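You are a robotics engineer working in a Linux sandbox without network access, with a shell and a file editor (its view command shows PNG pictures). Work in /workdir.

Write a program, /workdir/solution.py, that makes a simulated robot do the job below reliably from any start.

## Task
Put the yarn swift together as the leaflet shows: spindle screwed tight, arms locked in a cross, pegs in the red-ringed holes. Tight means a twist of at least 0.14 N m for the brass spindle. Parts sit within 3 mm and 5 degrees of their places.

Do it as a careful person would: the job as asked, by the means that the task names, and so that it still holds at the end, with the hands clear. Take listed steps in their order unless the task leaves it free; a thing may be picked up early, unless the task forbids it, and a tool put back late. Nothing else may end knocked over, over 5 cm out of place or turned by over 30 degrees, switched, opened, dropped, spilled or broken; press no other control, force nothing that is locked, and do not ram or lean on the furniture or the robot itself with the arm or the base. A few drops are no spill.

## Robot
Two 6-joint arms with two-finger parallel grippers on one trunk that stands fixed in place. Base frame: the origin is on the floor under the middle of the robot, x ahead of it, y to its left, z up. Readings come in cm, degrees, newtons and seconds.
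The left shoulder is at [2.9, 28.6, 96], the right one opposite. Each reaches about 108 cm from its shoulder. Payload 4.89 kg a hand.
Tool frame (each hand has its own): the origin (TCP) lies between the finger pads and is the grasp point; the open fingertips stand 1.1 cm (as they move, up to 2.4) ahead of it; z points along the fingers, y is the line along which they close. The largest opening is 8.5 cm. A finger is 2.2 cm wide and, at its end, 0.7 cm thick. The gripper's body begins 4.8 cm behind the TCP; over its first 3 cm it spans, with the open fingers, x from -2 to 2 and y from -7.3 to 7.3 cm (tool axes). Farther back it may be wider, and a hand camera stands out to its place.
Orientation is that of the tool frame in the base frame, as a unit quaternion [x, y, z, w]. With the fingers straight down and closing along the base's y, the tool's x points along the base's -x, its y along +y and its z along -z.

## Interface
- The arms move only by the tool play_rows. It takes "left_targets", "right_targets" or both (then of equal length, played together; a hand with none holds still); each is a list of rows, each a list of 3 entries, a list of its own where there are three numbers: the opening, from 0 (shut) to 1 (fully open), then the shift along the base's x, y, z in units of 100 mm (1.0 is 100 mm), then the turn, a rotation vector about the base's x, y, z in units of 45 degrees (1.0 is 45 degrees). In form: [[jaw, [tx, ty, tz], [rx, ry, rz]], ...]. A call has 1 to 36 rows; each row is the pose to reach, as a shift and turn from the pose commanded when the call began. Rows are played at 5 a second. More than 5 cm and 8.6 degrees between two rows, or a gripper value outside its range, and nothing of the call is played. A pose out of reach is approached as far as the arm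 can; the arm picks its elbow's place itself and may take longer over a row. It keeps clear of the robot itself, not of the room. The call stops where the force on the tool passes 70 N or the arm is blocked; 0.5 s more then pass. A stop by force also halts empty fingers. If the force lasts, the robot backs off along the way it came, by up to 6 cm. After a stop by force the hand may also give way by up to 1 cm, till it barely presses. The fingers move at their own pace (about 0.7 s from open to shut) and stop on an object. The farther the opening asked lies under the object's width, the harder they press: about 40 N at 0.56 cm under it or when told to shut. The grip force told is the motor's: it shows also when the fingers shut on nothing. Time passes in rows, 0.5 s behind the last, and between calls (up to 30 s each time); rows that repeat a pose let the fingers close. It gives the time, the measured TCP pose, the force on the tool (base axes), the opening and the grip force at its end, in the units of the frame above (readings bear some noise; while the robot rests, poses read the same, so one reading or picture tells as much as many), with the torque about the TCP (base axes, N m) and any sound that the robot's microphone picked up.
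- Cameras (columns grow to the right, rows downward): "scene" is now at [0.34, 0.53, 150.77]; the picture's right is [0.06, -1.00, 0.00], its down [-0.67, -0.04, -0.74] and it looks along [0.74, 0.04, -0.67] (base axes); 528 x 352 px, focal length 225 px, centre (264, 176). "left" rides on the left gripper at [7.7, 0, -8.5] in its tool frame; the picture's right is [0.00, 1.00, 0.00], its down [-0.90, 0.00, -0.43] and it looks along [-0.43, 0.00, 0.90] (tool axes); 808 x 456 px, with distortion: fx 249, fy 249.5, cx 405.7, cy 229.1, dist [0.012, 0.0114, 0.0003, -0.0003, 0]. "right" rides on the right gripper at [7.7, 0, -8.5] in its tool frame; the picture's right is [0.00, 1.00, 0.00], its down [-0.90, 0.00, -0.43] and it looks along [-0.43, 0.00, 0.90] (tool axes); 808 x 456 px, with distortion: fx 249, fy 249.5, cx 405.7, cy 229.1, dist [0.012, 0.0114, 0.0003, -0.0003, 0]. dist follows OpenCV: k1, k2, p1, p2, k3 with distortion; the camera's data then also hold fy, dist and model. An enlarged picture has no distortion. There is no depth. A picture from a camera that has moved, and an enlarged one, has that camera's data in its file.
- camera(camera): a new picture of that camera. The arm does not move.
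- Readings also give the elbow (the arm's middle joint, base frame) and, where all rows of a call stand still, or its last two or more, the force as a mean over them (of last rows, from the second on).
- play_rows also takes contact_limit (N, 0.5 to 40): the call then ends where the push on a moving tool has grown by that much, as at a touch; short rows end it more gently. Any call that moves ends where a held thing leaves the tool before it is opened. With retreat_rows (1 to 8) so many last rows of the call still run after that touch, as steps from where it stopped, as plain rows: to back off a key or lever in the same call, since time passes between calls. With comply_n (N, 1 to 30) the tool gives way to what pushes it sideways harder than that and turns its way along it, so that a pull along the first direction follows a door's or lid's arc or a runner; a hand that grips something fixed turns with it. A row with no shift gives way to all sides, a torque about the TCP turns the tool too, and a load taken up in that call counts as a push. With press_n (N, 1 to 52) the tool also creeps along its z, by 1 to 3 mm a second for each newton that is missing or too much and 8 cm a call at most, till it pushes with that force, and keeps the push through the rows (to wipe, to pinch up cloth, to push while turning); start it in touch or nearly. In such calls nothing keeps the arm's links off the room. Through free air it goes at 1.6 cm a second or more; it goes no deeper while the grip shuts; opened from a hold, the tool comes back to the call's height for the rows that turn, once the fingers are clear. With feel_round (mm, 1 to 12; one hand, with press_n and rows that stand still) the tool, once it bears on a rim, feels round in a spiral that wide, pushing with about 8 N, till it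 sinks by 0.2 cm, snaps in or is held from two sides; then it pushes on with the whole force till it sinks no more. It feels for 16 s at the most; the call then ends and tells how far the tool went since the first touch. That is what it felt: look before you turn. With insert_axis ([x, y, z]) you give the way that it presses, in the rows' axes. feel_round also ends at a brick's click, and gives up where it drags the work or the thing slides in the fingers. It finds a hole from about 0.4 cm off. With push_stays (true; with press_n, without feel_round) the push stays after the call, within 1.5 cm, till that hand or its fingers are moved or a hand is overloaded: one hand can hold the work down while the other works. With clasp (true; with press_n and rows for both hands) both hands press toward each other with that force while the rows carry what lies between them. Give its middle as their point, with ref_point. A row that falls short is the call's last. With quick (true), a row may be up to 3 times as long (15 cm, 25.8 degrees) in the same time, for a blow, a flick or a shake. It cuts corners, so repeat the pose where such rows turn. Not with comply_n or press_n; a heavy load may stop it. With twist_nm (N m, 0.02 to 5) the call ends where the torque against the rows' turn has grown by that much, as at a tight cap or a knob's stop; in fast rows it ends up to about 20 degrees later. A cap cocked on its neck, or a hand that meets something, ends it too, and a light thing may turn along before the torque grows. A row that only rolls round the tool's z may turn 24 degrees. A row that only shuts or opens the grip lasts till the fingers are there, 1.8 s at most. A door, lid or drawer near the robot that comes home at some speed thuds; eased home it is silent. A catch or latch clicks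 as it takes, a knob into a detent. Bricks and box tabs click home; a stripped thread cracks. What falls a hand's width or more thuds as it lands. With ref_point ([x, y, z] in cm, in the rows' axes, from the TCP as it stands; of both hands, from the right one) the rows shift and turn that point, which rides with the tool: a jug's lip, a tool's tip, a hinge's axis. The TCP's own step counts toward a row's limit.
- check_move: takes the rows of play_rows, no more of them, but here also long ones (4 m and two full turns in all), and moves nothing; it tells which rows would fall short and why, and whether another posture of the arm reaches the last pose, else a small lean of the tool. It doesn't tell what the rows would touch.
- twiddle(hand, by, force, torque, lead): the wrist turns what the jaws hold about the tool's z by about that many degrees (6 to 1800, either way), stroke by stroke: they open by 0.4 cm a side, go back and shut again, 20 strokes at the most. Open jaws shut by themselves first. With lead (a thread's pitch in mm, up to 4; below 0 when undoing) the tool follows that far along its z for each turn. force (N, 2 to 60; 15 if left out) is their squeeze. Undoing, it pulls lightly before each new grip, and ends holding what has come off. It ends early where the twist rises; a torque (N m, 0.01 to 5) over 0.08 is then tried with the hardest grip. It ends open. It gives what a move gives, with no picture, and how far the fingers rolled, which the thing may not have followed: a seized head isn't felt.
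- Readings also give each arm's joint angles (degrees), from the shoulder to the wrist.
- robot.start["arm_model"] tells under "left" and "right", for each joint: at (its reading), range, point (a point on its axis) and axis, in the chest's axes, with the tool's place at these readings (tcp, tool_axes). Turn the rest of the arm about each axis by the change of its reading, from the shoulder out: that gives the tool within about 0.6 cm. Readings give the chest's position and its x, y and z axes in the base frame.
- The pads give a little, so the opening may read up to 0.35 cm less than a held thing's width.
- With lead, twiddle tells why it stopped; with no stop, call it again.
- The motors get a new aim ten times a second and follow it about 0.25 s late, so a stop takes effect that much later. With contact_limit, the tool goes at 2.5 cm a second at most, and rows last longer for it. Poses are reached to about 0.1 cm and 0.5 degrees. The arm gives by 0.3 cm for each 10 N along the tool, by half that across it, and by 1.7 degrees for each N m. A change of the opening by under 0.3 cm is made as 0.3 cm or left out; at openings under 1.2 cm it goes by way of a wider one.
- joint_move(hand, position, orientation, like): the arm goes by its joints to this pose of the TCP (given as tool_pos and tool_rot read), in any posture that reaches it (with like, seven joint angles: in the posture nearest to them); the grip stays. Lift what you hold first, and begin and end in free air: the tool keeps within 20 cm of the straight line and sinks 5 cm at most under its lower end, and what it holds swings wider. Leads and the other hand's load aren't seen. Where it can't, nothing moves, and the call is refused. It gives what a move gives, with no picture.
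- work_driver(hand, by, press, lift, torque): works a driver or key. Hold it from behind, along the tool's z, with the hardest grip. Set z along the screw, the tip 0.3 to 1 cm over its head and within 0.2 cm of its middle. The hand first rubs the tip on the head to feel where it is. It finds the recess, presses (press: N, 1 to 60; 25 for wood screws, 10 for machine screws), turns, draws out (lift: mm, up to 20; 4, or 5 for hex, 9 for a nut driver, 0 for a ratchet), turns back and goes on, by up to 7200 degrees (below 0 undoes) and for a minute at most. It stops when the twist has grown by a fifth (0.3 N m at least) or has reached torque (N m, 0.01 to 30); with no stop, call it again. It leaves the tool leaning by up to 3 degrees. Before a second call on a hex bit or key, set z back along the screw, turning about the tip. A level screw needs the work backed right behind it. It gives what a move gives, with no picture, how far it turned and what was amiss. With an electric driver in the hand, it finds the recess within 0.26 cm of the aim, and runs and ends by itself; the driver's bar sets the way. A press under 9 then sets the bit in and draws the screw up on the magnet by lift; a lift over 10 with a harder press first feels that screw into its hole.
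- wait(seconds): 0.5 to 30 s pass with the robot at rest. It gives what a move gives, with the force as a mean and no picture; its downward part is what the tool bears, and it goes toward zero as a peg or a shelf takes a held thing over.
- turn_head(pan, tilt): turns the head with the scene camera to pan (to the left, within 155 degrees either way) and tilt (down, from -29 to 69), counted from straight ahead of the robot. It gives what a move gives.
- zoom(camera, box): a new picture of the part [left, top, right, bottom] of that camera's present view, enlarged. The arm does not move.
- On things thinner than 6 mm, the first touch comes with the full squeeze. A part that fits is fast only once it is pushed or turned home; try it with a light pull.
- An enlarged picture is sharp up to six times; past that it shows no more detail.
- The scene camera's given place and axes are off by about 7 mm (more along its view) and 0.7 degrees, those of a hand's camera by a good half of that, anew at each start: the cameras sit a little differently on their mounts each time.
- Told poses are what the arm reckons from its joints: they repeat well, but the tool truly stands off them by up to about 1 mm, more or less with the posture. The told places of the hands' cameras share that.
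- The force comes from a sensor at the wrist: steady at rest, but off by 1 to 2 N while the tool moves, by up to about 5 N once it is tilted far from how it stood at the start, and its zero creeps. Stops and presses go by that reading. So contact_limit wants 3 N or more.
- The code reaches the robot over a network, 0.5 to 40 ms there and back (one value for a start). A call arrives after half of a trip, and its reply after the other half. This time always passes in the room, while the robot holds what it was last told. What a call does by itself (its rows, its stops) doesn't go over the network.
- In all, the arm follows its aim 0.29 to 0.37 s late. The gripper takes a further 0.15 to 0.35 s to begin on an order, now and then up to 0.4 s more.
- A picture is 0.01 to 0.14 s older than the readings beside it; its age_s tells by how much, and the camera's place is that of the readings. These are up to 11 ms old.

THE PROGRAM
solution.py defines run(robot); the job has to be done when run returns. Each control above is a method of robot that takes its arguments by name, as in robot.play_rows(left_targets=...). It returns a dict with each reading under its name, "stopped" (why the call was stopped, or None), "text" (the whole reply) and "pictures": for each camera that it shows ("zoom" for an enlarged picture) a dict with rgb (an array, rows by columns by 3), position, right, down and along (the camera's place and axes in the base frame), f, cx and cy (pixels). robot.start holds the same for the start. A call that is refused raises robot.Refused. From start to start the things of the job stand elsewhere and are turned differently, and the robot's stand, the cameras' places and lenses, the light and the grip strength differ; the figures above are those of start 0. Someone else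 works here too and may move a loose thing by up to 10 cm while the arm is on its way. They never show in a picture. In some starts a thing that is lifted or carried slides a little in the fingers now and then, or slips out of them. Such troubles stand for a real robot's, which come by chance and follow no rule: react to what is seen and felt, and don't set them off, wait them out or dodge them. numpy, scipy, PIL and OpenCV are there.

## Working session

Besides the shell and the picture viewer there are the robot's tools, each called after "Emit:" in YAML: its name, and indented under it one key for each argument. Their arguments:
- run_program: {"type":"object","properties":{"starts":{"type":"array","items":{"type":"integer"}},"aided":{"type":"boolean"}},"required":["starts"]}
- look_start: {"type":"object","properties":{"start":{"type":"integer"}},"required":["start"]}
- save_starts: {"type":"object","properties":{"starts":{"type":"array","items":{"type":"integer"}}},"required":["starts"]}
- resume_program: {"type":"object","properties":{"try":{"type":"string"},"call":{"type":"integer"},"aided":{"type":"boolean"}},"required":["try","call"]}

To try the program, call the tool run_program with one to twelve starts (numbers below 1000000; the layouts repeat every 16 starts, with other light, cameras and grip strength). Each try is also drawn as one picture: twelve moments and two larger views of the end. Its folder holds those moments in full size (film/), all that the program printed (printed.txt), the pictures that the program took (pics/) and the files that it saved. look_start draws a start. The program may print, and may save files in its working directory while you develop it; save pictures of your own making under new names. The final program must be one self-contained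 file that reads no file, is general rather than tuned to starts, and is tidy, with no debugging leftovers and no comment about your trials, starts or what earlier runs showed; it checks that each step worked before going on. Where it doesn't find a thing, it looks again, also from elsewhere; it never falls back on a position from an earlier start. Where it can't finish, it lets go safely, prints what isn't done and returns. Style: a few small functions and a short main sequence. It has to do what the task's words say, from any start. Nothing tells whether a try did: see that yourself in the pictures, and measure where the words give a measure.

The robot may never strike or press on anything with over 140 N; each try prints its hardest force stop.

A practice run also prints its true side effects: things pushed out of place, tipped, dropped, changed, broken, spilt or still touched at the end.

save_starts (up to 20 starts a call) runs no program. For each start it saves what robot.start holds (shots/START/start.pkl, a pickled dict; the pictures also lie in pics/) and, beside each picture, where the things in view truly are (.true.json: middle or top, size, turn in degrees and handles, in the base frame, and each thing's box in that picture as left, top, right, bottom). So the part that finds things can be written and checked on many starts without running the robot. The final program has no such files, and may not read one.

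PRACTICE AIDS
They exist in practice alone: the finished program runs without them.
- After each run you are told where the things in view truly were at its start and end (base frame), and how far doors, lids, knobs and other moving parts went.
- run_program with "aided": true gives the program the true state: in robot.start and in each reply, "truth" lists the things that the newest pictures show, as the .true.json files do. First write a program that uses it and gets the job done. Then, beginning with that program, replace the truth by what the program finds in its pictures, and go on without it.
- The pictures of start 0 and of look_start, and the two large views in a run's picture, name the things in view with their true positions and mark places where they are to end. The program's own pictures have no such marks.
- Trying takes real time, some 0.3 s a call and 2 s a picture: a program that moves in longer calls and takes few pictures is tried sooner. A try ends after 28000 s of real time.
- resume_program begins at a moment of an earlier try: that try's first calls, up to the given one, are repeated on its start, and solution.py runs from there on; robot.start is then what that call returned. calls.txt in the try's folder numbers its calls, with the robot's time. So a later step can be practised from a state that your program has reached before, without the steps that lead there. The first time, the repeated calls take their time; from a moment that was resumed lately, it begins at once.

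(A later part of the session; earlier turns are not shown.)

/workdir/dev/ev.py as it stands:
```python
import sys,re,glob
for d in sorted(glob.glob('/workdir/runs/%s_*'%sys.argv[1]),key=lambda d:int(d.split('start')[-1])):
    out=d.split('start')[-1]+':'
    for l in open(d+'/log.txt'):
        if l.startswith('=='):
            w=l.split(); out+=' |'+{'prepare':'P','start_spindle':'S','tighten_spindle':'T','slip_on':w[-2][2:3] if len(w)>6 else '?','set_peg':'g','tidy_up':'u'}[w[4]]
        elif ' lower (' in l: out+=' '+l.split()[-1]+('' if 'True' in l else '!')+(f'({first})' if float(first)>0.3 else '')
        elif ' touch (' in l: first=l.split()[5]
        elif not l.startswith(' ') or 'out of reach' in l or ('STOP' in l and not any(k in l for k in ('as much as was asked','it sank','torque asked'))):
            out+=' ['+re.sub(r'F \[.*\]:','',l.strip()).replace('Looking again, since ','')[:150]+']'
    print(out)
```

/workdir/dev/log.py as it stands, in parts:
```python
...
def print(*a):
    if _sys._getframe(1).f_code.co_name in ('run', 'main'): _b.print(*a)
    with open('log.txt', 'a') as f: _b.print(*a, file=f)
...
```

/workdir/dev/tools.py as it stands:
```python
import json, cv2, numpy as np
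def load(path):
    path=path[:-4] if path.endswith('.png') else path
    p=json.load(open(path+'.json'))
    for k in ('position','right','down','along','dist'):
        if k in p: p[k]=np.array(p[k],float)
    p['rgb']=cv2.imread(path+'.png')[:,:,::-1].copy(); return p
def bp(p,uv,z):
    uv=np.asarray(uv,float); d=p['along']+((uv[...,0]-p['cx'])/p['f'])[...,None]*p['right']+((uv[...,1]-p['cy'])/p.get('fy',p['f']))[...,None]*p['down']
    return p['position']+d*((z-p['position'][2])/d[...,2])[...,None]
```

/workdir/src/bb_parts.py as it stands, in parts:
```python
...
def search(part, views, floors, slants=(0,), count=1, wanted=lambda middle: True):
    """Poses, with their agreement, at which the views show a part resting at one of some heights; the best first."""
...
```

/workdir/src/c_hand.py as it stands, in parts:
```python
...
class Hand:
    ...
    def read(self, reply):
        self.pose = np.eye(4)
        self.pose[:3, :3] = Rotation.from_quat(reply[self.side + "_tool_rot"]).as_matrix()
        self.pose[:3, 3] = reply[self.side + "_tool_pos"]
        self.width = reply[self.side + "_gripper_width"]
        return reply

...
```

```bash
cd /workdir && cat src/f_steps.py; cat dev/log.py; cat dev/e.sh
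```

```text
# ---------------------------------------------------------------- the steps of the leaflet

PITCH_MM, TIGHT = 1.0, 0.22
ROUNDS = 12


def aim_at_boss(bench, hand, goal):
    hand.held = hand.hold()
    hole = hand.spot(BOSS, at(bench.seat(FOOT, 0, hand)), (0.7, 0.7, 0.05))
    if hole is None:
        raise Failed("the foot is not where it was")
    return pose((hole - at(goal)) * [1, 1, 0]) @ goal


def aim_at_pin(bench, hand, goal):
    """Centres on the part that was fitted last; the dark arm is also turned across it."""
    hand.held = hand.hold()
    below = list(bench.fitted)[-1]
    guess = bench.seat(below, bench.yaw(below), hand)
    spread = [0.8, 0.8, 0.05, 0, 0, 15 * (below is PALE)]
    T, score = locate(below.shape, [hand.look(at(guess, below.body))], guess, spread)
    if score < SEEN:
        raise Failed(f"the {below.name} is not where it was")
    bench.fitted[below], bench.boss[:2] = T, at(T)[:2]
    yaw = bearing(goal[:3, 0])
    return bench.seat(hand.part, yaw + (below is PALE) * wrapped(bench.yaw(below) + 90 - yaw, 180), hand)


def aim_at_ring(bench, hand, goal):
    """The hand's own camera looks along the peg, so the other one tells its slant and depth."""
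    ring = hand.spot(RED_RING, at(goal), (2.5, 2.5, 0.2))
    if ring is None:
        raise Failed("the red ring is not where it was")
    bench.turn_cross(wrapped(bearing(ring - bench.boss) - bench.yaw(PALE), 90))
    side = bench.other(hand).look_across(np.vstack([ring, at(hand.pose @ hand.held, PEG.body)]))
    T, score = locate(RED_RING, [side], pose(ring), [1.2, 1.2, 0, 0, 0, 0], pose(ring - at(side.pose)) @ side.pose)
    if score > 1.5 * SEEN:
        side.pose = pose(ring - at(T)) @ side.pose
    hand.held = hand.hold([side])
    return pose(ring - at(goal)) @ goal


def prepare(bench):
    if bench.boss is None:
        bench.find_foot()
    for hand in bench.hands:
        if hand.boss_level is None:
            bench.calibrate(hand)
    bench.survey()


def hand_over(bench, giver, taker, meeting):
    """Passes the spindle on, so that the taker holds it by the end of its pin."""
    grip = frame(at(meeting, 3.9 * Z), -meeting[:3, 2], -X)
    bench.move(giver, meeting @ inv(giver.held))
    giver.held = giver.hold()
    giver.go(meeting @ inv(giver.held), 0.05)
    taker.open_to(3)
    bench.move(taker, grip @ pose(-7 * Z), alone=False)
    try:
        if taker.touch(grip, 6) > 0.3:
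            raise Failed("the hands met at the hand-over")
        taker.grip(SPINDLE, inv(taker.pose) @ meeting, PIN_WIDTH)
        giver.open_to(KNOB_WIDTH + 2)
    finally:
        empty = giver if taker.part else taker
        empty.go(empty.pose @ pose(-8 * Z))


def catch_thread(hand):
    """Gives the spindle its first turn without letting go. Tells whether it then withstands a light pull."""
    lever = at(hand.pose) - at(hand.pose @ hand.held)
    turns = np.outer(np.linspace(-8, -288, 36), Z)
    hand.play(pose(turn=turns)[:, :3, :3] @ lever - lever, turns, press_n=6, twist_nm=0.15)
    return hand.glide(raised(hand.pose, 1), 0.15, contact_limit=4) and hand.width > 0.5


def screwing_hand(bench):
    """The hand with the most reach to spare over the boss, unless the other one is needed to fetch the spindle."""
    able = [hand for hand in bench.hands if hand.posture(hand.upright(bench.boss + 9 * Z))[0] > 0.4]
    spindle = next((at(T) for part, T in bench.loose if part is SPINDLE), bench.boss)
    return max(able or [bench.nearest(bench.boss)], key=lambda hand: gap(hand.base, spindle))


def start_spindle(bench):
    taker = screwing_hand(bench)
    slant = taker.sign * Y
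    meetings = [(up / 8, frame(bench.boss - 5 * X - 12 * slant + up * Z, Z + slant, Z - slant)) for up in (8, 10, 12, 14)]
    giver, meeting = pick(bench, SPINDLE.name, meetings, [bench.other(taker)])
    hand_over(bench, giver, taker, meeting)
    tip_on_boss = np.array([*bench.boss[:2], taker.boss_level - STUB_TIP])
    for _ in range(3):
        goal = frame(tip_on_boss, Z, (taker.upright(tip_on_boss, 145) @ taker.held)[:3, 0])
        set_down(bench, taker, goal, 3.0, aim_at_boss)
        if catch_thread(taker):
            bench.fitted[SPINDLE] = bench.seat(SPINDLE)
            return let_go(taker)
    raise Failed("the thread does not catch")


def tighten_spindle(bench):
    hand = bench.nearest(bench.boss)
    T = bench.inspect(SPINDLE, raised(bench.seat(SPINDLE), 0.4), [0.5, 0.5, 0.8, 2, 2, 0], hand)
    if T is None:
        del bench.fitted[SPINDLE]
        raise Failed("the spindle does not stand in the foot")
    bench.boss[:2] = at(T)[:2]
    grip = hand.upright(at(T) + 1.9 * Z)
    hand.open_to(KNOB_WIDTH + RELEASE)
    bench.move(hand, raised(grip, 5.5))
    if hand.touch(grip) > 0.3:
        raise Failed("something is in the way of the fingers at the knob")
    for _ in range(5):
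        room = hand.pose[2, 3] - FINGERTIP - hand.boss_level - 0.15
        turn = float(np.clip(3600 * room / PITCH_MM, 180, 1800))
        stop = hand.read(bench.robot.twiddle(hand=hand.side, by=turn, force=20, torque=TIGHT, lead=PITCH_MM))["stopped"]
        if stop or turn < 1800:
            break
    let_go(hand)
    if "torque asked" not in (stop or "") or not bench.sits(SPINDLE, bench.seat(SPINDLE, 0, hand), 0.33, hand):
        raise Failed("the spindle is not tight on the boss")
    bench.tight = True


def places(bench, part, yaw):
    """The poses that the part may have once fitted, with the pale arm at this yaw; for a peg, in the first hole."""
    if part is DARK:
        return [bench.seat(DARK, yaw + turn) for turn in (90, -90)]
    seat = bench.seat(part, yaw) @ pose(RED_HOLE * X * (part is not RING))
    return [seat @ pose(turn=spin * Z) for spin in range(0, 360, 15)]


def cross_goals(bench):
    """Poses for the pale arm, priced by how near they come to loose parts and how hard they make the later steps."""
    others = np.concatenate([np.zeros((1, 3))] + [at(T, kind.body) for kind, T in bench.loose if kind in (DARK, PEG)])
    hands = {part: [bench.nearest(np.mean([at(T) for kind, T in bench.loose if kind is part] or [bench.boss], 0))]
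             for part in (DARK, PEG)}

    def later(part, yaw):
        return effort(bench, part, places(bench, part, yaw), hands[part])

    goals = []
    for yaw in range(0, 180, 10):
        room = cdist(at(bench.seat(PALE, yaw), PALE.body)[:, :2], others[:, :2]).min()
        cost = 3 * max(2.5 - room, 0) + later(DARK, yaw) + max(later(PEG, yaw + turn) for turn in range(0, 360, 90))
        goals += [(cost, bench.seat(PALE, yaw + end)) for end in (0, 180)]
    return goals


def slip_on(bench, part):
    """Puts the ring or an arm over the pin."""
    goals = cross_goals(bench) if part is PALE else [(0, T) for T in places(bench, part, bench.yaw(PALE) if part is DARK else 0)]
    hand, goal = pick(bench, part.name, goals, bench.hands)
    rise = SPINDLE.seat + PIN_TOP + 1 - part.seat - part.body[:, 2].min()
    bench.fitted[part] = set_down(bench, hand, bench.seat(part, bearing(goal[:3, 0]), hand), rise, aim_at_pin)
    let_go(hand)
    if not bench.sits(part, bench.fitted.pop(part), 0.4, hand):
        raise Failed(f"the {part.name} does not sit in its place")


def set_peg(bench):
    """Puts a peg into the empty red hole that is farthest off."""
    number = max(set(range(4)) - bench.pegged, key=lambda n: gap(at(bench.hole(n)), bench.hands[0].base))
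    goals = [(0, T) for T in places(bench, PEG, bench.yaw(PALE) + 90 * number)]
    hand, goal = pick(bench, PEG.name, goals, bench.hands)
    seat = set_down(bench, hand, raised(goal, hand.boss_level - bench.boss[2]), 4.2, aim_at_ring)
    bench.pegged.add(number)
    let_go(hand)
    if not bench.sits(PEG, seat, 1.1, hand):
        bench.pegged.remove(number)
        raise Failed("the peg does not stand in its hole")


def tidy_up(bench):
    """Takes both hands away, the empty one first, and puts back what the other still holds."""
    for hand in sorted(bench.hands, key=lambda hand: hand.part is not None):
        if hand.part and hand.width > 0.5:
            put_back(bench, hand)
        hand.open_to(hand.width + RELEASE)
        bench.park(hand)


def steps_left(bench):
    """What is still to do, in the leaflet's order, as (words, function, further arguments)."""
    steps = [(SPINDLE in bench.fitted, "set the spindle into the foot", start_spindle, []),
             (bench.tight, "screw the spindle tight", tighten_spindle, [])]
    steps += [(part in bench.fitted, f"put on the {part.name}", slip_on, [part]) for part in (RING, PALE, DARK)]
    steps += [(len(bench.pegged) > n, f"set peg {n + 1} of 4", set_peg, []) for n in range(4)]
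    return [step for done, *step in steps if not done]


def run(robot):
    bench = Bench(robot)
    for _ in range(ROUNDS):
        try:
            if not steps_left(bench):
                break
            prepare(bench)
            for _, step, arguments in steps_left(bench):
                step(bench, *arguments)
        except (Failed, robot.Refused) as trouble:
            print(f"Looking again, since {trouble}")
        with suppress(Failed, robot.Refused):
            tidy_up(bench)
    for words, _, _ in steps_left(bench):
        print("Not done:", words)


# ---- development logging
import time as _time, sys as _sys, pickle as _pickle
np.set_printoptions(precision=2, suppress=True, linewidth=200)
_n = [0]; _last = {}
import builtins as _b
def print(*a):
    if _sys._getframe(1).f_code.co_name in ('run', 'main'): _b.print(*a)
    with open('log.txt', 'a') as f: _b.print(*a, file=f)
def _rgb(view):
    c = view.colour; l, a, b = c[..., 0], c[..., 1] / 1.5, c[..., 2] / 1.2
    g = l - (a - b) / 3
    return np.uint8(np.clip(np.exp(np.dstack([g - b, g, g + a])) - 25, 0, 255))
def _name(shape):
    for k, v in globals().items():
        if v is shape or (isinstance(v, Part) and v.shape is shape): return k
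_locate = locate
def locate(shape, views, guess, spread, axes=None):
    T, s = _locate(shape, views, guess, spread, axes)
    who = _sys._getframe(1).f_code.co_name.replace('<genexpr>', 'inspect')
    if who in ('search',) or (who == 'calibrate' and s > 0.45): return T, s
    _n[0] += 1
    A = np.eye(4) if axes is None else axes
    print(f"  #{_n[0]} t{_last.get('t')} {who} {_name(shape)} score {s:.2f} at {at(T)} moved {A[:3,:3].T@(at(T)-at(guess))} turned {A[:3,:3].T@turn_between(guess,T)} pics {[v.no for v in views]}")
    ims = []
    for view in views[:2]:
        img = _rgb(view)
        pts, px, nr, sh = (a[0] for a in view.trace(shape, T[None]))
        sh = sh & ~shape.hidden(pts, at(inv(T), at(view.pose)))
        for p, n in zip(px[sh], nr[sh]):
            t = np.array([n[1], -n[0]]) * 2
            cv2.line(img, tuple(np.int32((p - t) * 16)), tuple(np.int32((p + t) * 16)), (255, 0, 255), 1, cv2.LINE_AA, 4)
        cv2.putText(img, f"{_n[0]} {who} {_name(shape)} {s:.2f}", (5, 28), 0, 1.0, (0, 255, 255), 2)
        ims.append(img)
    cv2.imwrite(f"fit{_n[0]:03d}.jpg", ims[-1], [1, 85])
    with open('fits.pkl', 'ab') as f:
        _pickle.dump((_n[0], who, _name(shape), [(v.no, v.err) for v in views], guess, spread, axes, T, s), f)
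    return T, s
_vinit = View.__init__; _pics = [0]
def _init(self, picture, err):
    _vinit(self, picture, err); _pics[0] += 1; self.no, self.err = _pics[0], err
View.__init__ = _init
_read = Hand.read
def _rd(self, reply):
    _last['t'] = reply.get('t'); r = _read(self, reply)
    if reply.get('stopped'):
        print(f"  t{reply.get('t')} {self.side} STOP at {at(self.pose)} w {self.width} F {reply[self.side+'_force']} T {reply[self.side+'_ft_torque']}: {reply['stopped'][:150]}")
    for line in reply.get('text', '').split('\n'):
        if any(k in line for k in ('sound', 'heard', 'rolled', 'first touch', 'short')): print('     ', line[:200])
    return r
Hand.read = _rd
def _wrap(owner, name, show):
    f = owner[name] if isinstance(owner, dict) else getattr(owner, name)
    def g(*a, **k):
        t = _time.process_time(); r = f(*a, **k)
        print(f"  t{_last.get('t')} {name} ({_time.process_time()-t:.1f}s): {show(a, r)}"); return r
    g.__name__ = name
    if isinstance(owner, dict): owner[name] = g
    else: setattr(owner, name, g)
_wrap(Bench, 'survey', lambda a, r: f"boss {a[0].boss} " + ' '.join(f"{p.name}{at(T)}" for p, T in a[0].loose))
_wrap(Bench, 'calibrate', lambda a, r: f"{a[1].side} boss {a[0].boss} err {at(a[1].mount_error)} {turn_between(np.eye(4),a[1].mount_error)}")
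_wrap(Hand, 'touch', lambda a, r: f"{a[0].side} short {r:.2f} at {at(a[0].pose)} miss {at(a[0].pose)-at(a[1])}")
_wrap(Hand, 'grip', lambda a, r: f"{a[0].side} {a[1].name} width {a[0].width}")
_wrap(Hand, 'lower', lambda a, r: f"{a[0].side} {r} rest {a[0].pose[2,3]-a[1][2,3]:.2f}")
_wrap(globals(), 'plan', lambda a, r: 'none' if r is None else f"{a[1].name} {r[0].side} tool {at(r[1])} z {r[1][:3,2]} posture {np.array(r[0].posture(r[1]))} held {at(r[2])} clear {clearance(r[1],r[3]+SPARE_OPENING,a[0].obstacles(a[2])):.1f}" + f" width {r[3]} goal {at(r[4])} yaw {bearing(r[4][:3,0]):.0f} posture {np.array(r[0].posture(r[4]@inv(r[2])))} clear {clearance(r[4]@inv(r[2]),r[3]+1,a[0].obstacles(a[2])):.1f}" )
def _announce(name):
    f = globals()[name]
    def g(bench, *a):
        print(f"== t{_last.get('t')} cpu {_time.process_time():.0f} {name} {[getattr(x,'name',x) for x in a]}")
        return f(bench, *a)
    globals()[name] = g
for _k in ('prepare', 'start_spindle', 'tighten_spindle', 'slip_on', 'set_peg', 'tidy_up'): _announce(_k)
python3 /workdir/dev/ev.py $1 | sed 's/; the commanded[^]]*\]/]/g; s/stopped in row [0-9]* ([a-z]* hand): //g; s/\[the [a-z]* hand was stopped on its way\]//g; s/ has to be laid down for another grip/ SHIFT/g; s/the held thing left the tool/LOST/g' | cut -c1-700
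```

```bash
cd /workdir && ls runs | tail -30; sh dev/e.sh 026; cat runs/026_start63/printed.txt | head -40; grep -n -v "^  #" runs/026_start63/log.txt | head -40
```

```text
023_start27
023_start28
023_start29
023_start30
023_start31
024_start25
025_start32
025_start33
025_start34
025_start36
025_start39
025_start40
025_start41
025_start42
025_start43
025_start44
025_start45
025_start46
026_start40
026_start41
026_start43
026_start48
026_start49
026_start50
026_start51
026_start53
026_start54
026_start57
026_start60
026_start63
40: |P |S [the spindle SHIFT] |u [t182.2 right STOP at [ 77.49 -21.48  83.07] w 0.0  LOST] 0.92!(0.92) |P |S 0.12 |T |b 0.15 |p 0.22 |d 0.12 |g -0.03 |g 0.00 |g 0.02 |g -0.01 |u
41: |P |S [the spindle SHIFT] |u 1.54!(1.56) |P |S 0.17 |T |b 0.19 |p 0.12 |d 0.11 |g 0.04 |g -0.01 |g -0.05 |g -0.02 |u
43: |P |S 0.03 |T |b 0.24(3.82) |p 0.41!(3.49) 0.08 |d 0.15 |g [t676.1 left STOP at [100.04  12.28  94.42] w 0.0  LOST]  |u |P |g 0.02 |g 0.04 |g 0.01 |g [the peg is not to be seen] |u |P |g [the peg is not to be seen] |u |P |g [the peg is not to be seen] |u |P |g [the peg is not to be seen] |u |P |g [the peg is not to be seen] |u |P |g [the peg is not to be seen] |u |P |g [the peg is not to be seen] |u |P |g [the peg is not to be seen] |u |P |g [the peg is not to be seen] |u |P |g [the peg is not to be seen] |u |P |g [the peg is not to be seen] |u [Not done: set peg 4 of 4]
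48: |P |S 0.11 |T |b 0.15 |p 0.07 |d 0.10 |g 0.09 |g 0.03 |g 0.03 |g -0.04 |u
49: |P |S [the spindle is no longer where it was] |u |P |S -0.00 |T |b 0.19(3.70) |p 0.06 |d 0.10 |g 0.01 |g 0.04 |g -0.05 |g 0.06 |u
50: |P |S [the spindle SHIFT] |u 1.40!(1.41) |P |S 0.07 |T |b 0.15 |p 0.10 |d 0.12 |g -0.06 |g 0.05 |g 0.02 |g 0.05 |u
51: |P |S 0.12 |T |b 0.12 |p 0.06 |d 0.06 |g -0.02(0.74) |g 0.02 |g -0.03 |g 0.05 |u
53: |P |S 0.05 |T |b 0.06 |p 0.08 |d 0.82!(1.97) 0.06 |g 0.03 |g 0.05 |g 0.09 |g -0.00 |u
54: |P |S 0.06 |T |b 0.13 |p 0.10 |d 0.04(2.03) |g 0.07 |g 0.05 |g 0.04 |g -0.02(0.52) |u
57: |P |S 0.01 |T |b 0.09 |p 0.08 |d 0.07 |g 0.05 |g 0.02 |g 0.03 |g -0.04 |u
60: |P |S [the spindle SHIFT] |u 1.57!(1.57) |P |S -0.04 |T |b 0.05 |p 0.02 |d 0.04 |g 0.06 |g 0.01 |g -0.07 |g 0.01 |u
63: |P |S [t180.8 right STOP at [ 73.04 -20.15  83.47] w 0.0  LOST]  |u |P |S [the spindle is not to be seen] |u |P |S [the spindle is not to be seen] |u |P |S [the spindle is not to be seen] |u |P |S [the spindle is not to be seen] |u |P |S [the spindle is no longer where it was] |u |P |S [the spindle is not to be seen] |u |P |S [the spindle is not to be seen] |u |P |S [the spindle is not to be seen] |u |P |S [the spindle is not to be seen] |u |P |S [the spindle is not to be seen] |u |P |S [the spindle is not to be seen] |u [Not done: set the spindle into the foot] [Not done: screw the spindle tight] [Not done: put on the bearing ring] [Not done: put on the pale arm] [Not done: put on the d
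Looking again, since the right hand was stopped on its way
Looking again, since the spindle is not to be seen
Looking again, since the spindle is not to be seen
Looking again, since the spindle is not to be seen
Looking again, since the spindle is not to be seen
Looking again, since the spindle is no longer where it was
Looking again, since the spindle is not to be seen
Looking again, since the spindle is not to be seen
Looking again, since the spindle is not to be seen
Looking again, since the spindle is not to be seen
Looking again, since the spindle is not to be seen
Looking again, since the spindle is not to be seen
Not done: set the spindle into the foot
Not done: screw the spindle tight
Not done: put on the bearing ring
Not done: put on the pale arm
Not done: put on the dark arm
Not done: set peg 1 of 4
Not done: set peg 2 of 4
Not done: set peg 3 of 4
Not done: set peg 4 of 4
1:== t0.0 cpu 0 prepare []
2:  t48.1 calibrate (1.8s): left boss [81.48  3.   77.96] err [-0.23  0.44  0.14] [-0.08  0.06 -0.43]
3:  t95.7 calibrate (1.8s): right boss [81.44  2.99 77.99] err [-0.48  0.16  0.16] [0.28 0.07 0.42]
4:  t125.4 survey (35.5s): boss [81.5   3.05 77.99] dark arm[ 87.34 -26.56  75.83] bearing ring[ 77.43 -28.46  76.15] pale arm[90.31 34.14 75.91] block[ 77.45 -19.96  75.59] peg[76.5  23.65 76.76] peg[76.52 33.24 76.77] peg[76.5  38.05 76.78] peg[76.51 28.45 76.78] spindle[ 72.42 -21.33  76.33]
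5:== t125.4 cpu 41 start_spindle []
7:  t160.3 plan (0.0s): spindle right tool [ 72.55 -21.52  77.82] z [-0.2   0.1  -0.98] posture [ 18.78  17.53 103.33] held [-0.09  0.    1.4 ] clear 1.8 width 2.8 goal [76.5  -8.95 85.99] yaw -90 posture [ 18.94 -84.61 106.9 ] clear 9.6
9:  t173.0 touch (0.0s): right short 0.07 at [ 72.52 -21.53  77.87] miss [-0.03 -0.02  0.06]
10:  t175.1 grip (0.0s): right spindle width 2.77
14:  t180.8 right STOP at [ 73.04 -20.15  83.47] w 0.0 F [-0.3, -0.7, -0.6] T [0.1, -0.04, -0.03]: stopped in row 6 (right hand): the held thing left the tool; the commanded pose is now the measured one
15:Looking again, since the right hand was stopped on its way
16:== t180.8 cpu 42 tidy_up []
17:      heard: thud
18:      heard: thud
19:== t188.9 cpu 42 prepare []
21:  t299.0 survey (128.1s): boss [81.48  3.08 77.99] dark arm[ 87.32 -26.54  75.84] bearing ring[ 77.42 -28.44  76.16] pale arm[90.31 34.16 75.88] block[ 77.41 -19.94  75.6 ] peg[76.49 23.66 76.73] peg[76.52 33.25 76.73] peg[76.52 38.05 76.74] peg[76.52 28.45 76.75]
22:== t299.0 cpu 170 start_spindle []
23:Looking again, since the spindle is not to be seen
24:== t299.0 cpu 170 tidy_up []
25:== t336.8 cpu 171 prepare []
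27:  t444.2 survey (125.0s): boss [81.49  3.06 77.99] dark arm[ 87.33 -26.54  75.86] bearing ring[ 77.43 -28.44  76.2 ] pale arm[90.31 34.14 75.9 ] block[ 77.42 -19.94  75.64] peg[76.51 23.65 76.74] peg[76.52 33.23 76.71] peg[76.52 38.06 76.74] peg[76.51 28.43 76.77]
28:== t444.2 cpu 295 start_spindle []
29:Looking again, since the spindle is not to be seen
30:== t444.2 cpu 295 tidy_up []
31:== t482.0 cpu 296 prepare []
33:  t589.4 survey (129.0s): boss [81.47  3.06 77.99] dark arm[ 87.32 -26.54  75.85] bearing ring[ 77.42 -28.44  76.15] pale arm[90.31 34.15 75.89] block[ 77.4  -19.94  75.62] peg[76.5  23.67 76.72] peg[76.52 33.25 76.72] peg[76.51 38.06 76.73] peg[76.52 28.44 76.74]
34:== t589.4 cpu 425 start_spindle []
35:Looking again, since the spindle is not to be seen
36:== t589.4 cpu 425 tidy_up []
37:== t627.2 cpu 425 prepare []
39:  t734.6 survey (127.2s): boss [81.49  3.05 77.99] dark arm[ 87.34 -26.56  75.85] bearing ring[ 77.43 -28.46  76.18] pale arm[90.31 34.14 75.9 ] block[ 77.41 -19.95  75.61] peg[76.51 23.64 76.74] peg[76.51 38.05 76.73] peg[76.52 33.22 76.73] peg[76.51 28.42 76.76]
40:== t734.6 cpu 552 start_spindle []
41:Looking again, since the spindle is not to be seen
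42:== t734.6 cpu 552 tidy_up []
43:== t772.4 cpu 552 prepare []
45:  t879.6 survey (126.4s): boss [81.48  3.06 77.99] spindle[62.22 38.37 82.91] dark arm[ 87.33 -26.54  75.85] bearing ring[ 77.43 -28.44  76.16] pale arm[90.28 34.12 75.94] block[ 77.41 -19.94  75.64] peg[76.5  33.21 76.78] peg[76.5  23.65 76.76] peg[76.5  38.03 76.79] peg[76.5  28.43 76.78]
46:== t879.6 cpu 678 start_spindle []
48:Looking again, since the spindle is no longer where it was
49:== t919.0 cpu 679 tidy_up []
50:== t925.9 cpu 679 prepare []
52:  t1033.3 survey (125.8s): boss [81.5   3.06 77.99] dark arm[ 87.33 -26.54  75.85] bearing ring[ 77.43 -28.44  76.18] pale arm[90.3  34.14 75.91] block[ 77.42 -19.95  75.63] peg[76.5  23.65 76.74] peg[76.52 33.22 76.72] peg[76.51 38.05 76.72] peg[76.52 28.42 76.75]
```

```bash
cd /workdir && sed -n 5,20p runs/026_start63/log.txt; ls runs/026_start63 | grep -v fit; ls runs/026_start63/film; sed -n 1,200p runs/026_start63/calls.txt | sed -n 68,100p | cut -c1-220
```

```text
== t125.4 cpu 41 start_spindle []
  #1 t160.3 inspect SPINDLE score 0.59 at [ 72.36 -21.4   76.43] moved [-0.06 -0.07  0.1 ] turned [-0.82  1.09  0.06] pics [26, 27]
  t160.3 plan (0.0s): spindle right tool [ 72.55 -21.52  77.82] z [-0.2   0.1  -0.98] posture [ 18.78  17.53 103.33] held [-0.09  0.    1.4 ] clear 1.8 width 2.8 goal [76.5  -8.95 85.99] yaw -90 posture [ 18.94 -84.61 106.9 ] clear 9.6
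  #2 t166.6 take SPINDLE score 0.52 at [ 72.36 -21.39  76.43] moved [ 0.    0.01 -0.  ] turned [ 0.    0.   -0.03] pics [28]
  t173.0 touch (0.0s): right short 0.07 at [ 72.52 -21.53  77.87] miss [-0.03 -0.02  0.06]
  t175.1 grip (0.0s): right spindle width 2.77
  #3 t176.6 hold SPINDLE score 0.48 at [ 72.37 -21.42  78.87] moved [-0.05  0.01  0.07] turned [-0.01 -0.65  0.03] pics [29]
  #4 t176.6 hold SPINDLE score 0.30 at [ 73.37 -21.68  79.43] moved [-0.94  0.04 -0.71] turned [-0.01  4.4  -0.01] pics [29]
  #5 t176.6 hold SPINDLE score 0.48 at [ 72.38 -21.42  78.84] moved [0.05 0.01 1.59] turned [ 0.02 -0.51 -0.04] pics [29]
  t180.8 right STOP at [ 73.04 -20.15  83.47] w 0.0 F [-0.3, -0.7, -0.6] T [0.1, -0.04, -0.03]: stopped in row 6 (right hand): the held thing left the tool; the commanded pose is now the measured one
Looking again, since the right hand was stopped on its way
== t180.8 cpu 42 tidy_up []
      heard: thud
      heard: thud
== t188.9 cpu 42 prepare []
  #6 t258.2 inspect SPINDLE score 0.13 at [80.71  3.36 78.14] moved [-0.77  0.29 -1.05] turned [-6.46 -5.22 -0.01] pics [36, 37]
calls.txt
film
film.png
log.txt
pics
printed.txt
solution.py
00_0s.png
01_48s.png
02_78s.png
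03_158s.png
04_251s.png
05_331s.png
06_503s.png
07_686s.png
08_985s.png
09_1428s.png
10_1589s.png
11_1797s.png
68 176.7 s zoom
69 179.0 s play_rows
70 180.8 s play_rows
71 182.3 s play_rows
72 184.2 s play_rows
73 188.9 s play_rows
74 192.8 s play_rows
75 192.8 s zoom
76 195.4 s play_rows
77 195.4 s zoom
78 197.9 s play_rows
79 197.9 s zoom
80 200.7 s play_rows
81 206.2 s play_rows
82 210.1 s play_rows
83 210.1 s zoom
84 212.6 s play_rows
85 212.6 s zoom
86 215.2 s play_rows
87 215.2 s zoom
88 250.7 s play_rows
89 256.2 s play_rows
90 256.2 s zoom
91 258.2 s play_rows
92 258.2 s zoom
93 263.5 s play_rows
94 263.5 s zoom
95 266.3 s play_rows
96 266.3 s zoom
97 269.0 s play_rows
98 269.0 s zoom
99 274.2 s play_rows
100 274.2 s zoom
```

```bash
cd /workdir && grep -n "LOST\|left the tool" -B8 -A3 runs/026_start43/log.txt | cut -c1-260 | head -40
```

```text
111-  #64 t651.3 inspect PEG score 0.75 at [81.54 28.59 76.78] moved [ 0.04  0.01 -0.08] turned [-0.11  0.04  3.94] pics [68, 69]
112-  t651.3 plan (0.1s): peg left tool [81.49 28.48 84.75] z [ 0.19  0.39 -0.9 ] posture [ 17.64 -69.66 105.01] held [3.38 0.   7.22] clear 1.7 width 1.6 goal [98.97  7.92 82.28] yaw 165 posture [  2.51   2.57 107.62] clear 5.3
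113-  #65 t659.3 take PEG score 0.69 at [81.56 28.62 76.8 ] moved [0.02 0.03 0.02] turned [0. 0. 0.] pics [70]
114-  t664.2 touch (0.0s): left short 0.05 at [81.52 28.46 84.76] miss [ 0.01 -0.05 -0.01]
115-  t666.1 grip (0.0s): left peg width 1.63
116-  #66 t667.5 hold LYING_PEG score 0.60 at [81.54 28.62 79.34] moved [-0.1   0.05 -0.05] turned [-0.26 -0.57  0.13] pics [71]
117-  #67 t667.5 hold LYING_PEG score 0.58 at [81.07 27.67 80.25] moved [ 0.46  0.06 -1.33] turned [-0.04 18.52  0.05] pics [71]
118-  #68 t667.5 hold LYING_PEG score 0.52 at [81.59 28.71 79.17] moved [0.17 0.05 1.62] turned [ 0.34 -2.02  0.  ] pics [71]
119:  t676.1 left STOP at [100.04  12.28  94.42] w 0.0 F [0.2, 0.2, 0.7] T [-0.06, 0.1, -0.02]: stopped in row 3 (left hand): the held thing left the tool; the commanded pose is now the measured one
120-      heard: thud
121-Looking again, since the left hand was stopped on its way
122-== t676.1 cpu 72 tidy_up []
```

View /workdir/runs/026_start63/film.png

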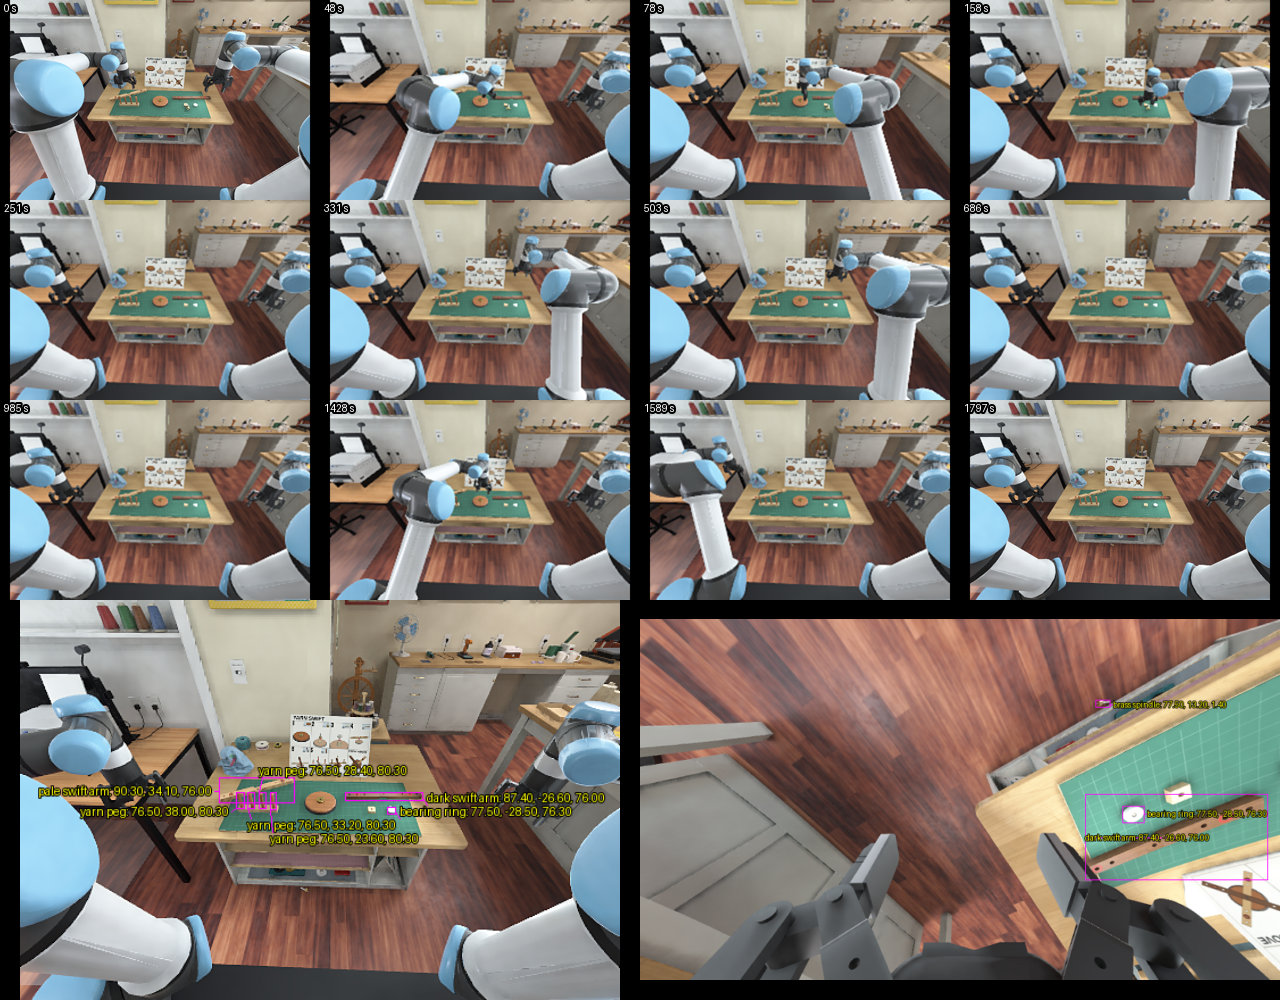

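View /workdir/runs/026_start43/film.png

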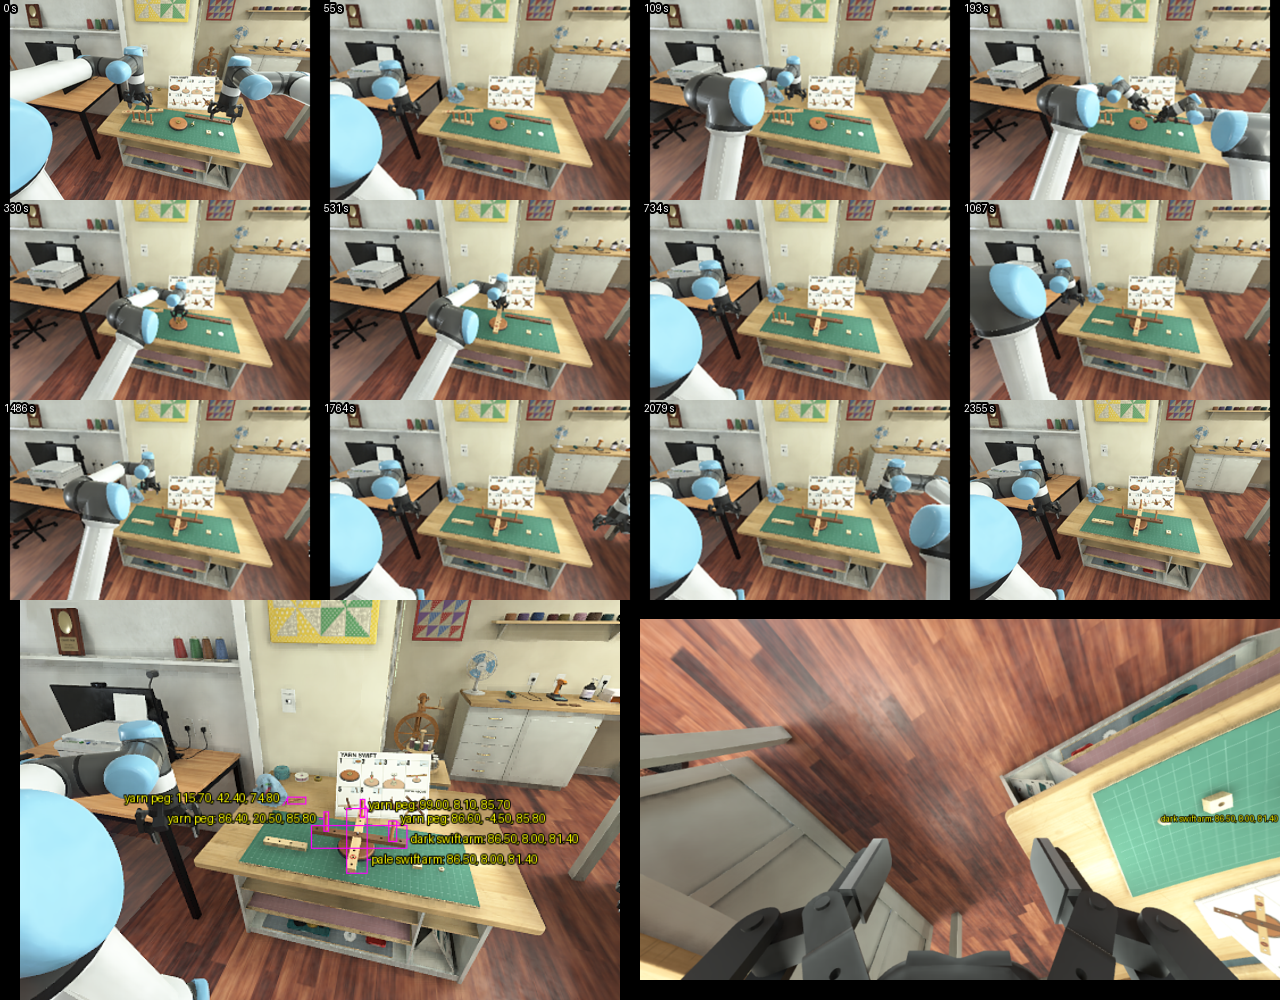

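```bash
cd /workdir && python3 - <<'E'
import glob,re
for f in sorted(glob.glob('runs/*/log.txt')):
    L=open(f).read().split('\n')
    for i,l in enumerate(L):
        if 'left the tool' in l:
            g=[x for x in L[:i] if ' grip (' in x][-1:]
            nxt=[x for x in L[i:] if 'survey' in x][:1]
            name=re.search(r'(?:left|right) (.*) width',g[0]).group(1) if g else '?'
            tg=re.search(r't([\d.]+)',g[0]).group(1) if g else '?'
            m=re.search(r't([\d.]+) (\w+) STOP at (\[.*?\]).*row (\d+)',l)
            found=re.findall(re.escape(name)+r'(\[.*?\])',nxt[0])[:1] if nxt else None
            print(f.split('/')[1],name,'grip t',tg,m.groups() if m else l[:80],'->',found)
E
```

```text
022_start5 peg grip t 697.4 ('704.6', 'left', '[83.7  21.21 96.35]', '12') -> ['[76.55 33.21 76.68]']
023_start27 spindle grip t 177.4 ('181.0', 'right', '[87.26 -3.   81.62]', '3') -> ['[86.84 -3.43 76.43]']
023_start31 spindle grip t 174.7 ('176.2', 'right', '[ 72.67 -21.39  80.41]', '4') -> ['[ 72.5  -20.73  76.47]']
023_start31 dark arm grip t 651.2 ('656.9', 'right', '[ 86.57 -27.73  87.56]', '4') -> ['[ 87.32 -26.13  75.98]']
025_start32 bearing ring grip t 530.6 ('536.7', 'right', '[ 79.85 -12.85  87.47]', '9') -> ['[ 81.95 -16.74  75.59]']
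025_start32 bearing ring grip t 617.6 ('620.8', 'right', '[ 81.92 -16.76  86.87]', '5') -> ['[ 81.92 -16.79  75.57]']
025_start33 pale arm grip t 501.6 ('505.5', 'left', '[92.57 19.98 89.41]', '7') -> ['[92.18 15.99 76.05]']
025_start33 peg grip t 969.2 ('976.6', 'left', '[71.38 -3.12 94.15]', '17') -> ['[72.88 -0.12 75.81]']
025_start39 spindle grip t 178.7 ('180.4', 'right', '[75.77 -7.41 80.37]', '4') -> ['[76.03 -7.92 76.54]']
025_start41 dark arm grip t 796.4 ('797.8', 'right', '[ 97.37 -30.97  80.39]', '4') -> ['[ 97.65 -24.67  76.15]']
025_start43 spindle grip t 201.1 ('237.1', 'left', '[82.33  2.55 87.72]', '12') -> []
025_start44 spindle grip t 308.4 ('314.4', 'right', '[76.35  0.13 87.14]', '13') -> ['[75.91  3.02 76.53]']
026_start40 spindle grip t 174.2 ('182.2', 'right', '[ 77.49 -21.48  83.07]', '10') -> ['[ 82.11 -20.72  76.66]']
026_start43 peg grip t 666.1 ('676.1', 'left', '[100.04  12.28  94.42]', '3') -> ['[81.51 33.39 76.84]']
026_start63 spindle grip t 175.1 ('180.8', 'right', '[ 73.04 -20.15  83.47]', '6') -> []
```

```bash
cd /workdir && cat dev/fits.py | head -30; cat dev/lab.py | head -30; ls runs/026_start48/pics | head -8; cat dev/sub.py; cat build.sh; awk 'length>120{print FILENAME": "FNR": "length}' src/*.py
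```

```text
from lab import *
from tools import load
def fits(run):
    d='/workdir/runs/'+run; fs=sorted(glob.glob(d+'/pics/*zoom*.png')); out={}
    with open(d+'/fits.pkl','rb') as f:
        while True:
            try: n,who,name,vs,guess,spread,axes,T,s=pickle.load(f)
            except EOFError: break
            out[n]=dict(n=n,who=who,name=name,vs=vs,guess=guess,spread=spread,axes=axes,T=T,s=s,fs=fs)
    return out
def views_of(F): return [View(load(F['fs'][no-1]),err) for no,err in F['vs']]
def shape_of(F):
    o=globals()[F['name']]; return getattr(o,'shape',o)
def big(view,items,box,k=3):
    img=rgb_of(view); x0,y0,x1,y1=box
    img=cv2.resize(img[y0:y1,x0:x1],None,fx=k,fy=k,interpolation=cv2.INTER_CUBIC)
    for shape,T in items:
        pts,px,nr,sh=(a[0] for a in view.trace(shape,T[None])); sh=sh&~shape.hidden(pts,at(inv(T),at(view.pose)))
        for p,n in zip(px[sh],nr[sh]):
            p=(p-[x0,y0]+0.5)*k-0.5; t=np.array([n[1],-n[0]])*4
            cv2.line(img,tuple(np.int32((p-t)*16)),tuple(np.int32((p+t)*16)),(255,0,255),1,cv2.LINE_AA,4)
    return img
import sys,pickle,glob,time
sys.path.insert(0,'/workdir/dev'); sys.path.insert(0,'/workdir')
import os
_src=''.join(open(f).read() for f in sorted(glob.glob('/workdir/src/*.py')))
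exec(compile(_src,'sol','exec'))
np.set_printoptions(precision=3,suppress=True,linewidth=170)
def tr(T,name):
    T=T['things'] if isinstance(T,dict) else T
    return [t for t in T if name in t['name']]
def rgb_of(view):
    c=view.colour; l,a,b=c[...,0],c[...,1]/1.5,c[...,2]/1.2
    g=l-(a-b)/3
    return np.uint8(np.clip(np.exp(np.dstack([g-b,g,g+a]))-25,0,255))
def draw(view,items,img=None,text=''):
    img=rgb_of(view) if img is None else img
    for shape,T in items:
        pts,px,nr,sh=(a[0] for a in view.trace(shape,T[None]))
        sh=sh&~shape.hidden(pts,at(inv(T),at(view.pose)))
        for p,n in zip(px[sh],nr[sh]):
            t=np.array([n[1],-n[0]])*2
            cv2.line(img,tuple(np.int32((p-t)*16)),tuple(np.int32((p+t)*16)),(255,0,255),1,cv2.LINE_AA,4)
    cv2.putText(img,text,(5,22),0,0.7,(0,255,255),2)
    return img
def sheet(ims,out,cols=3,scale=0.66):
    ims=[cv2.resize(i,(int(808*scale),int(455*scale)),interpolation=cv2.INTER_AREA) for i in ims]
    while len(ims)%cols: ims.append(ims[0]*0)
    cv2.imwrite(out,np.vstack([np.hstack(ims[i:i+cols]) for i in range(0,len(ims),cols)]))
000_left.json
000_left.png
000_right.json
000_right.png
000_scene.json
000_scene.png
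004_zoom.json
004_zoom.png
def sub(p,pairs):
    p='/workdir/src/'+p; s=open(p).read()
    for a,b in pairs:
        if isinstance(a,tuple):
            i=s.index(a[0]); j=s.index(a[1],i) if a[1] else len(s); s=s[:i]+b+s[j:]
        else:
            assert a in s,(p,a); s=s.replace(a,b)
    open(p,'w').write(s)
#!/bin/bash
# usage: build.sh [extra files]
cd /workdir; cat $(ls src/*.py | LC_ALL=C sort) "$@" > solution.py; python3 -c "import ast;ast.parse(open('/workdir/solution.py').read())"; wc solution.py
src/b_vision.py: 168: 121
src/bb_parts.py: 66: 121
src/bb_parts.py: 74: 122
src/bb_parts.py: 85: 125
src/bb_parts.py: 119: 122
src/c_hand.py: 185: 130
src/d_bench.py: 66: 126
src/d_bench.py: 169: 121
src/d_bench.py: 178: 121
src/e_grips.py: 10: 125
src/e_grips.py: 67: 121
src/f_steps.py: 90: 122
src/f_steps.py: 154: 129
```

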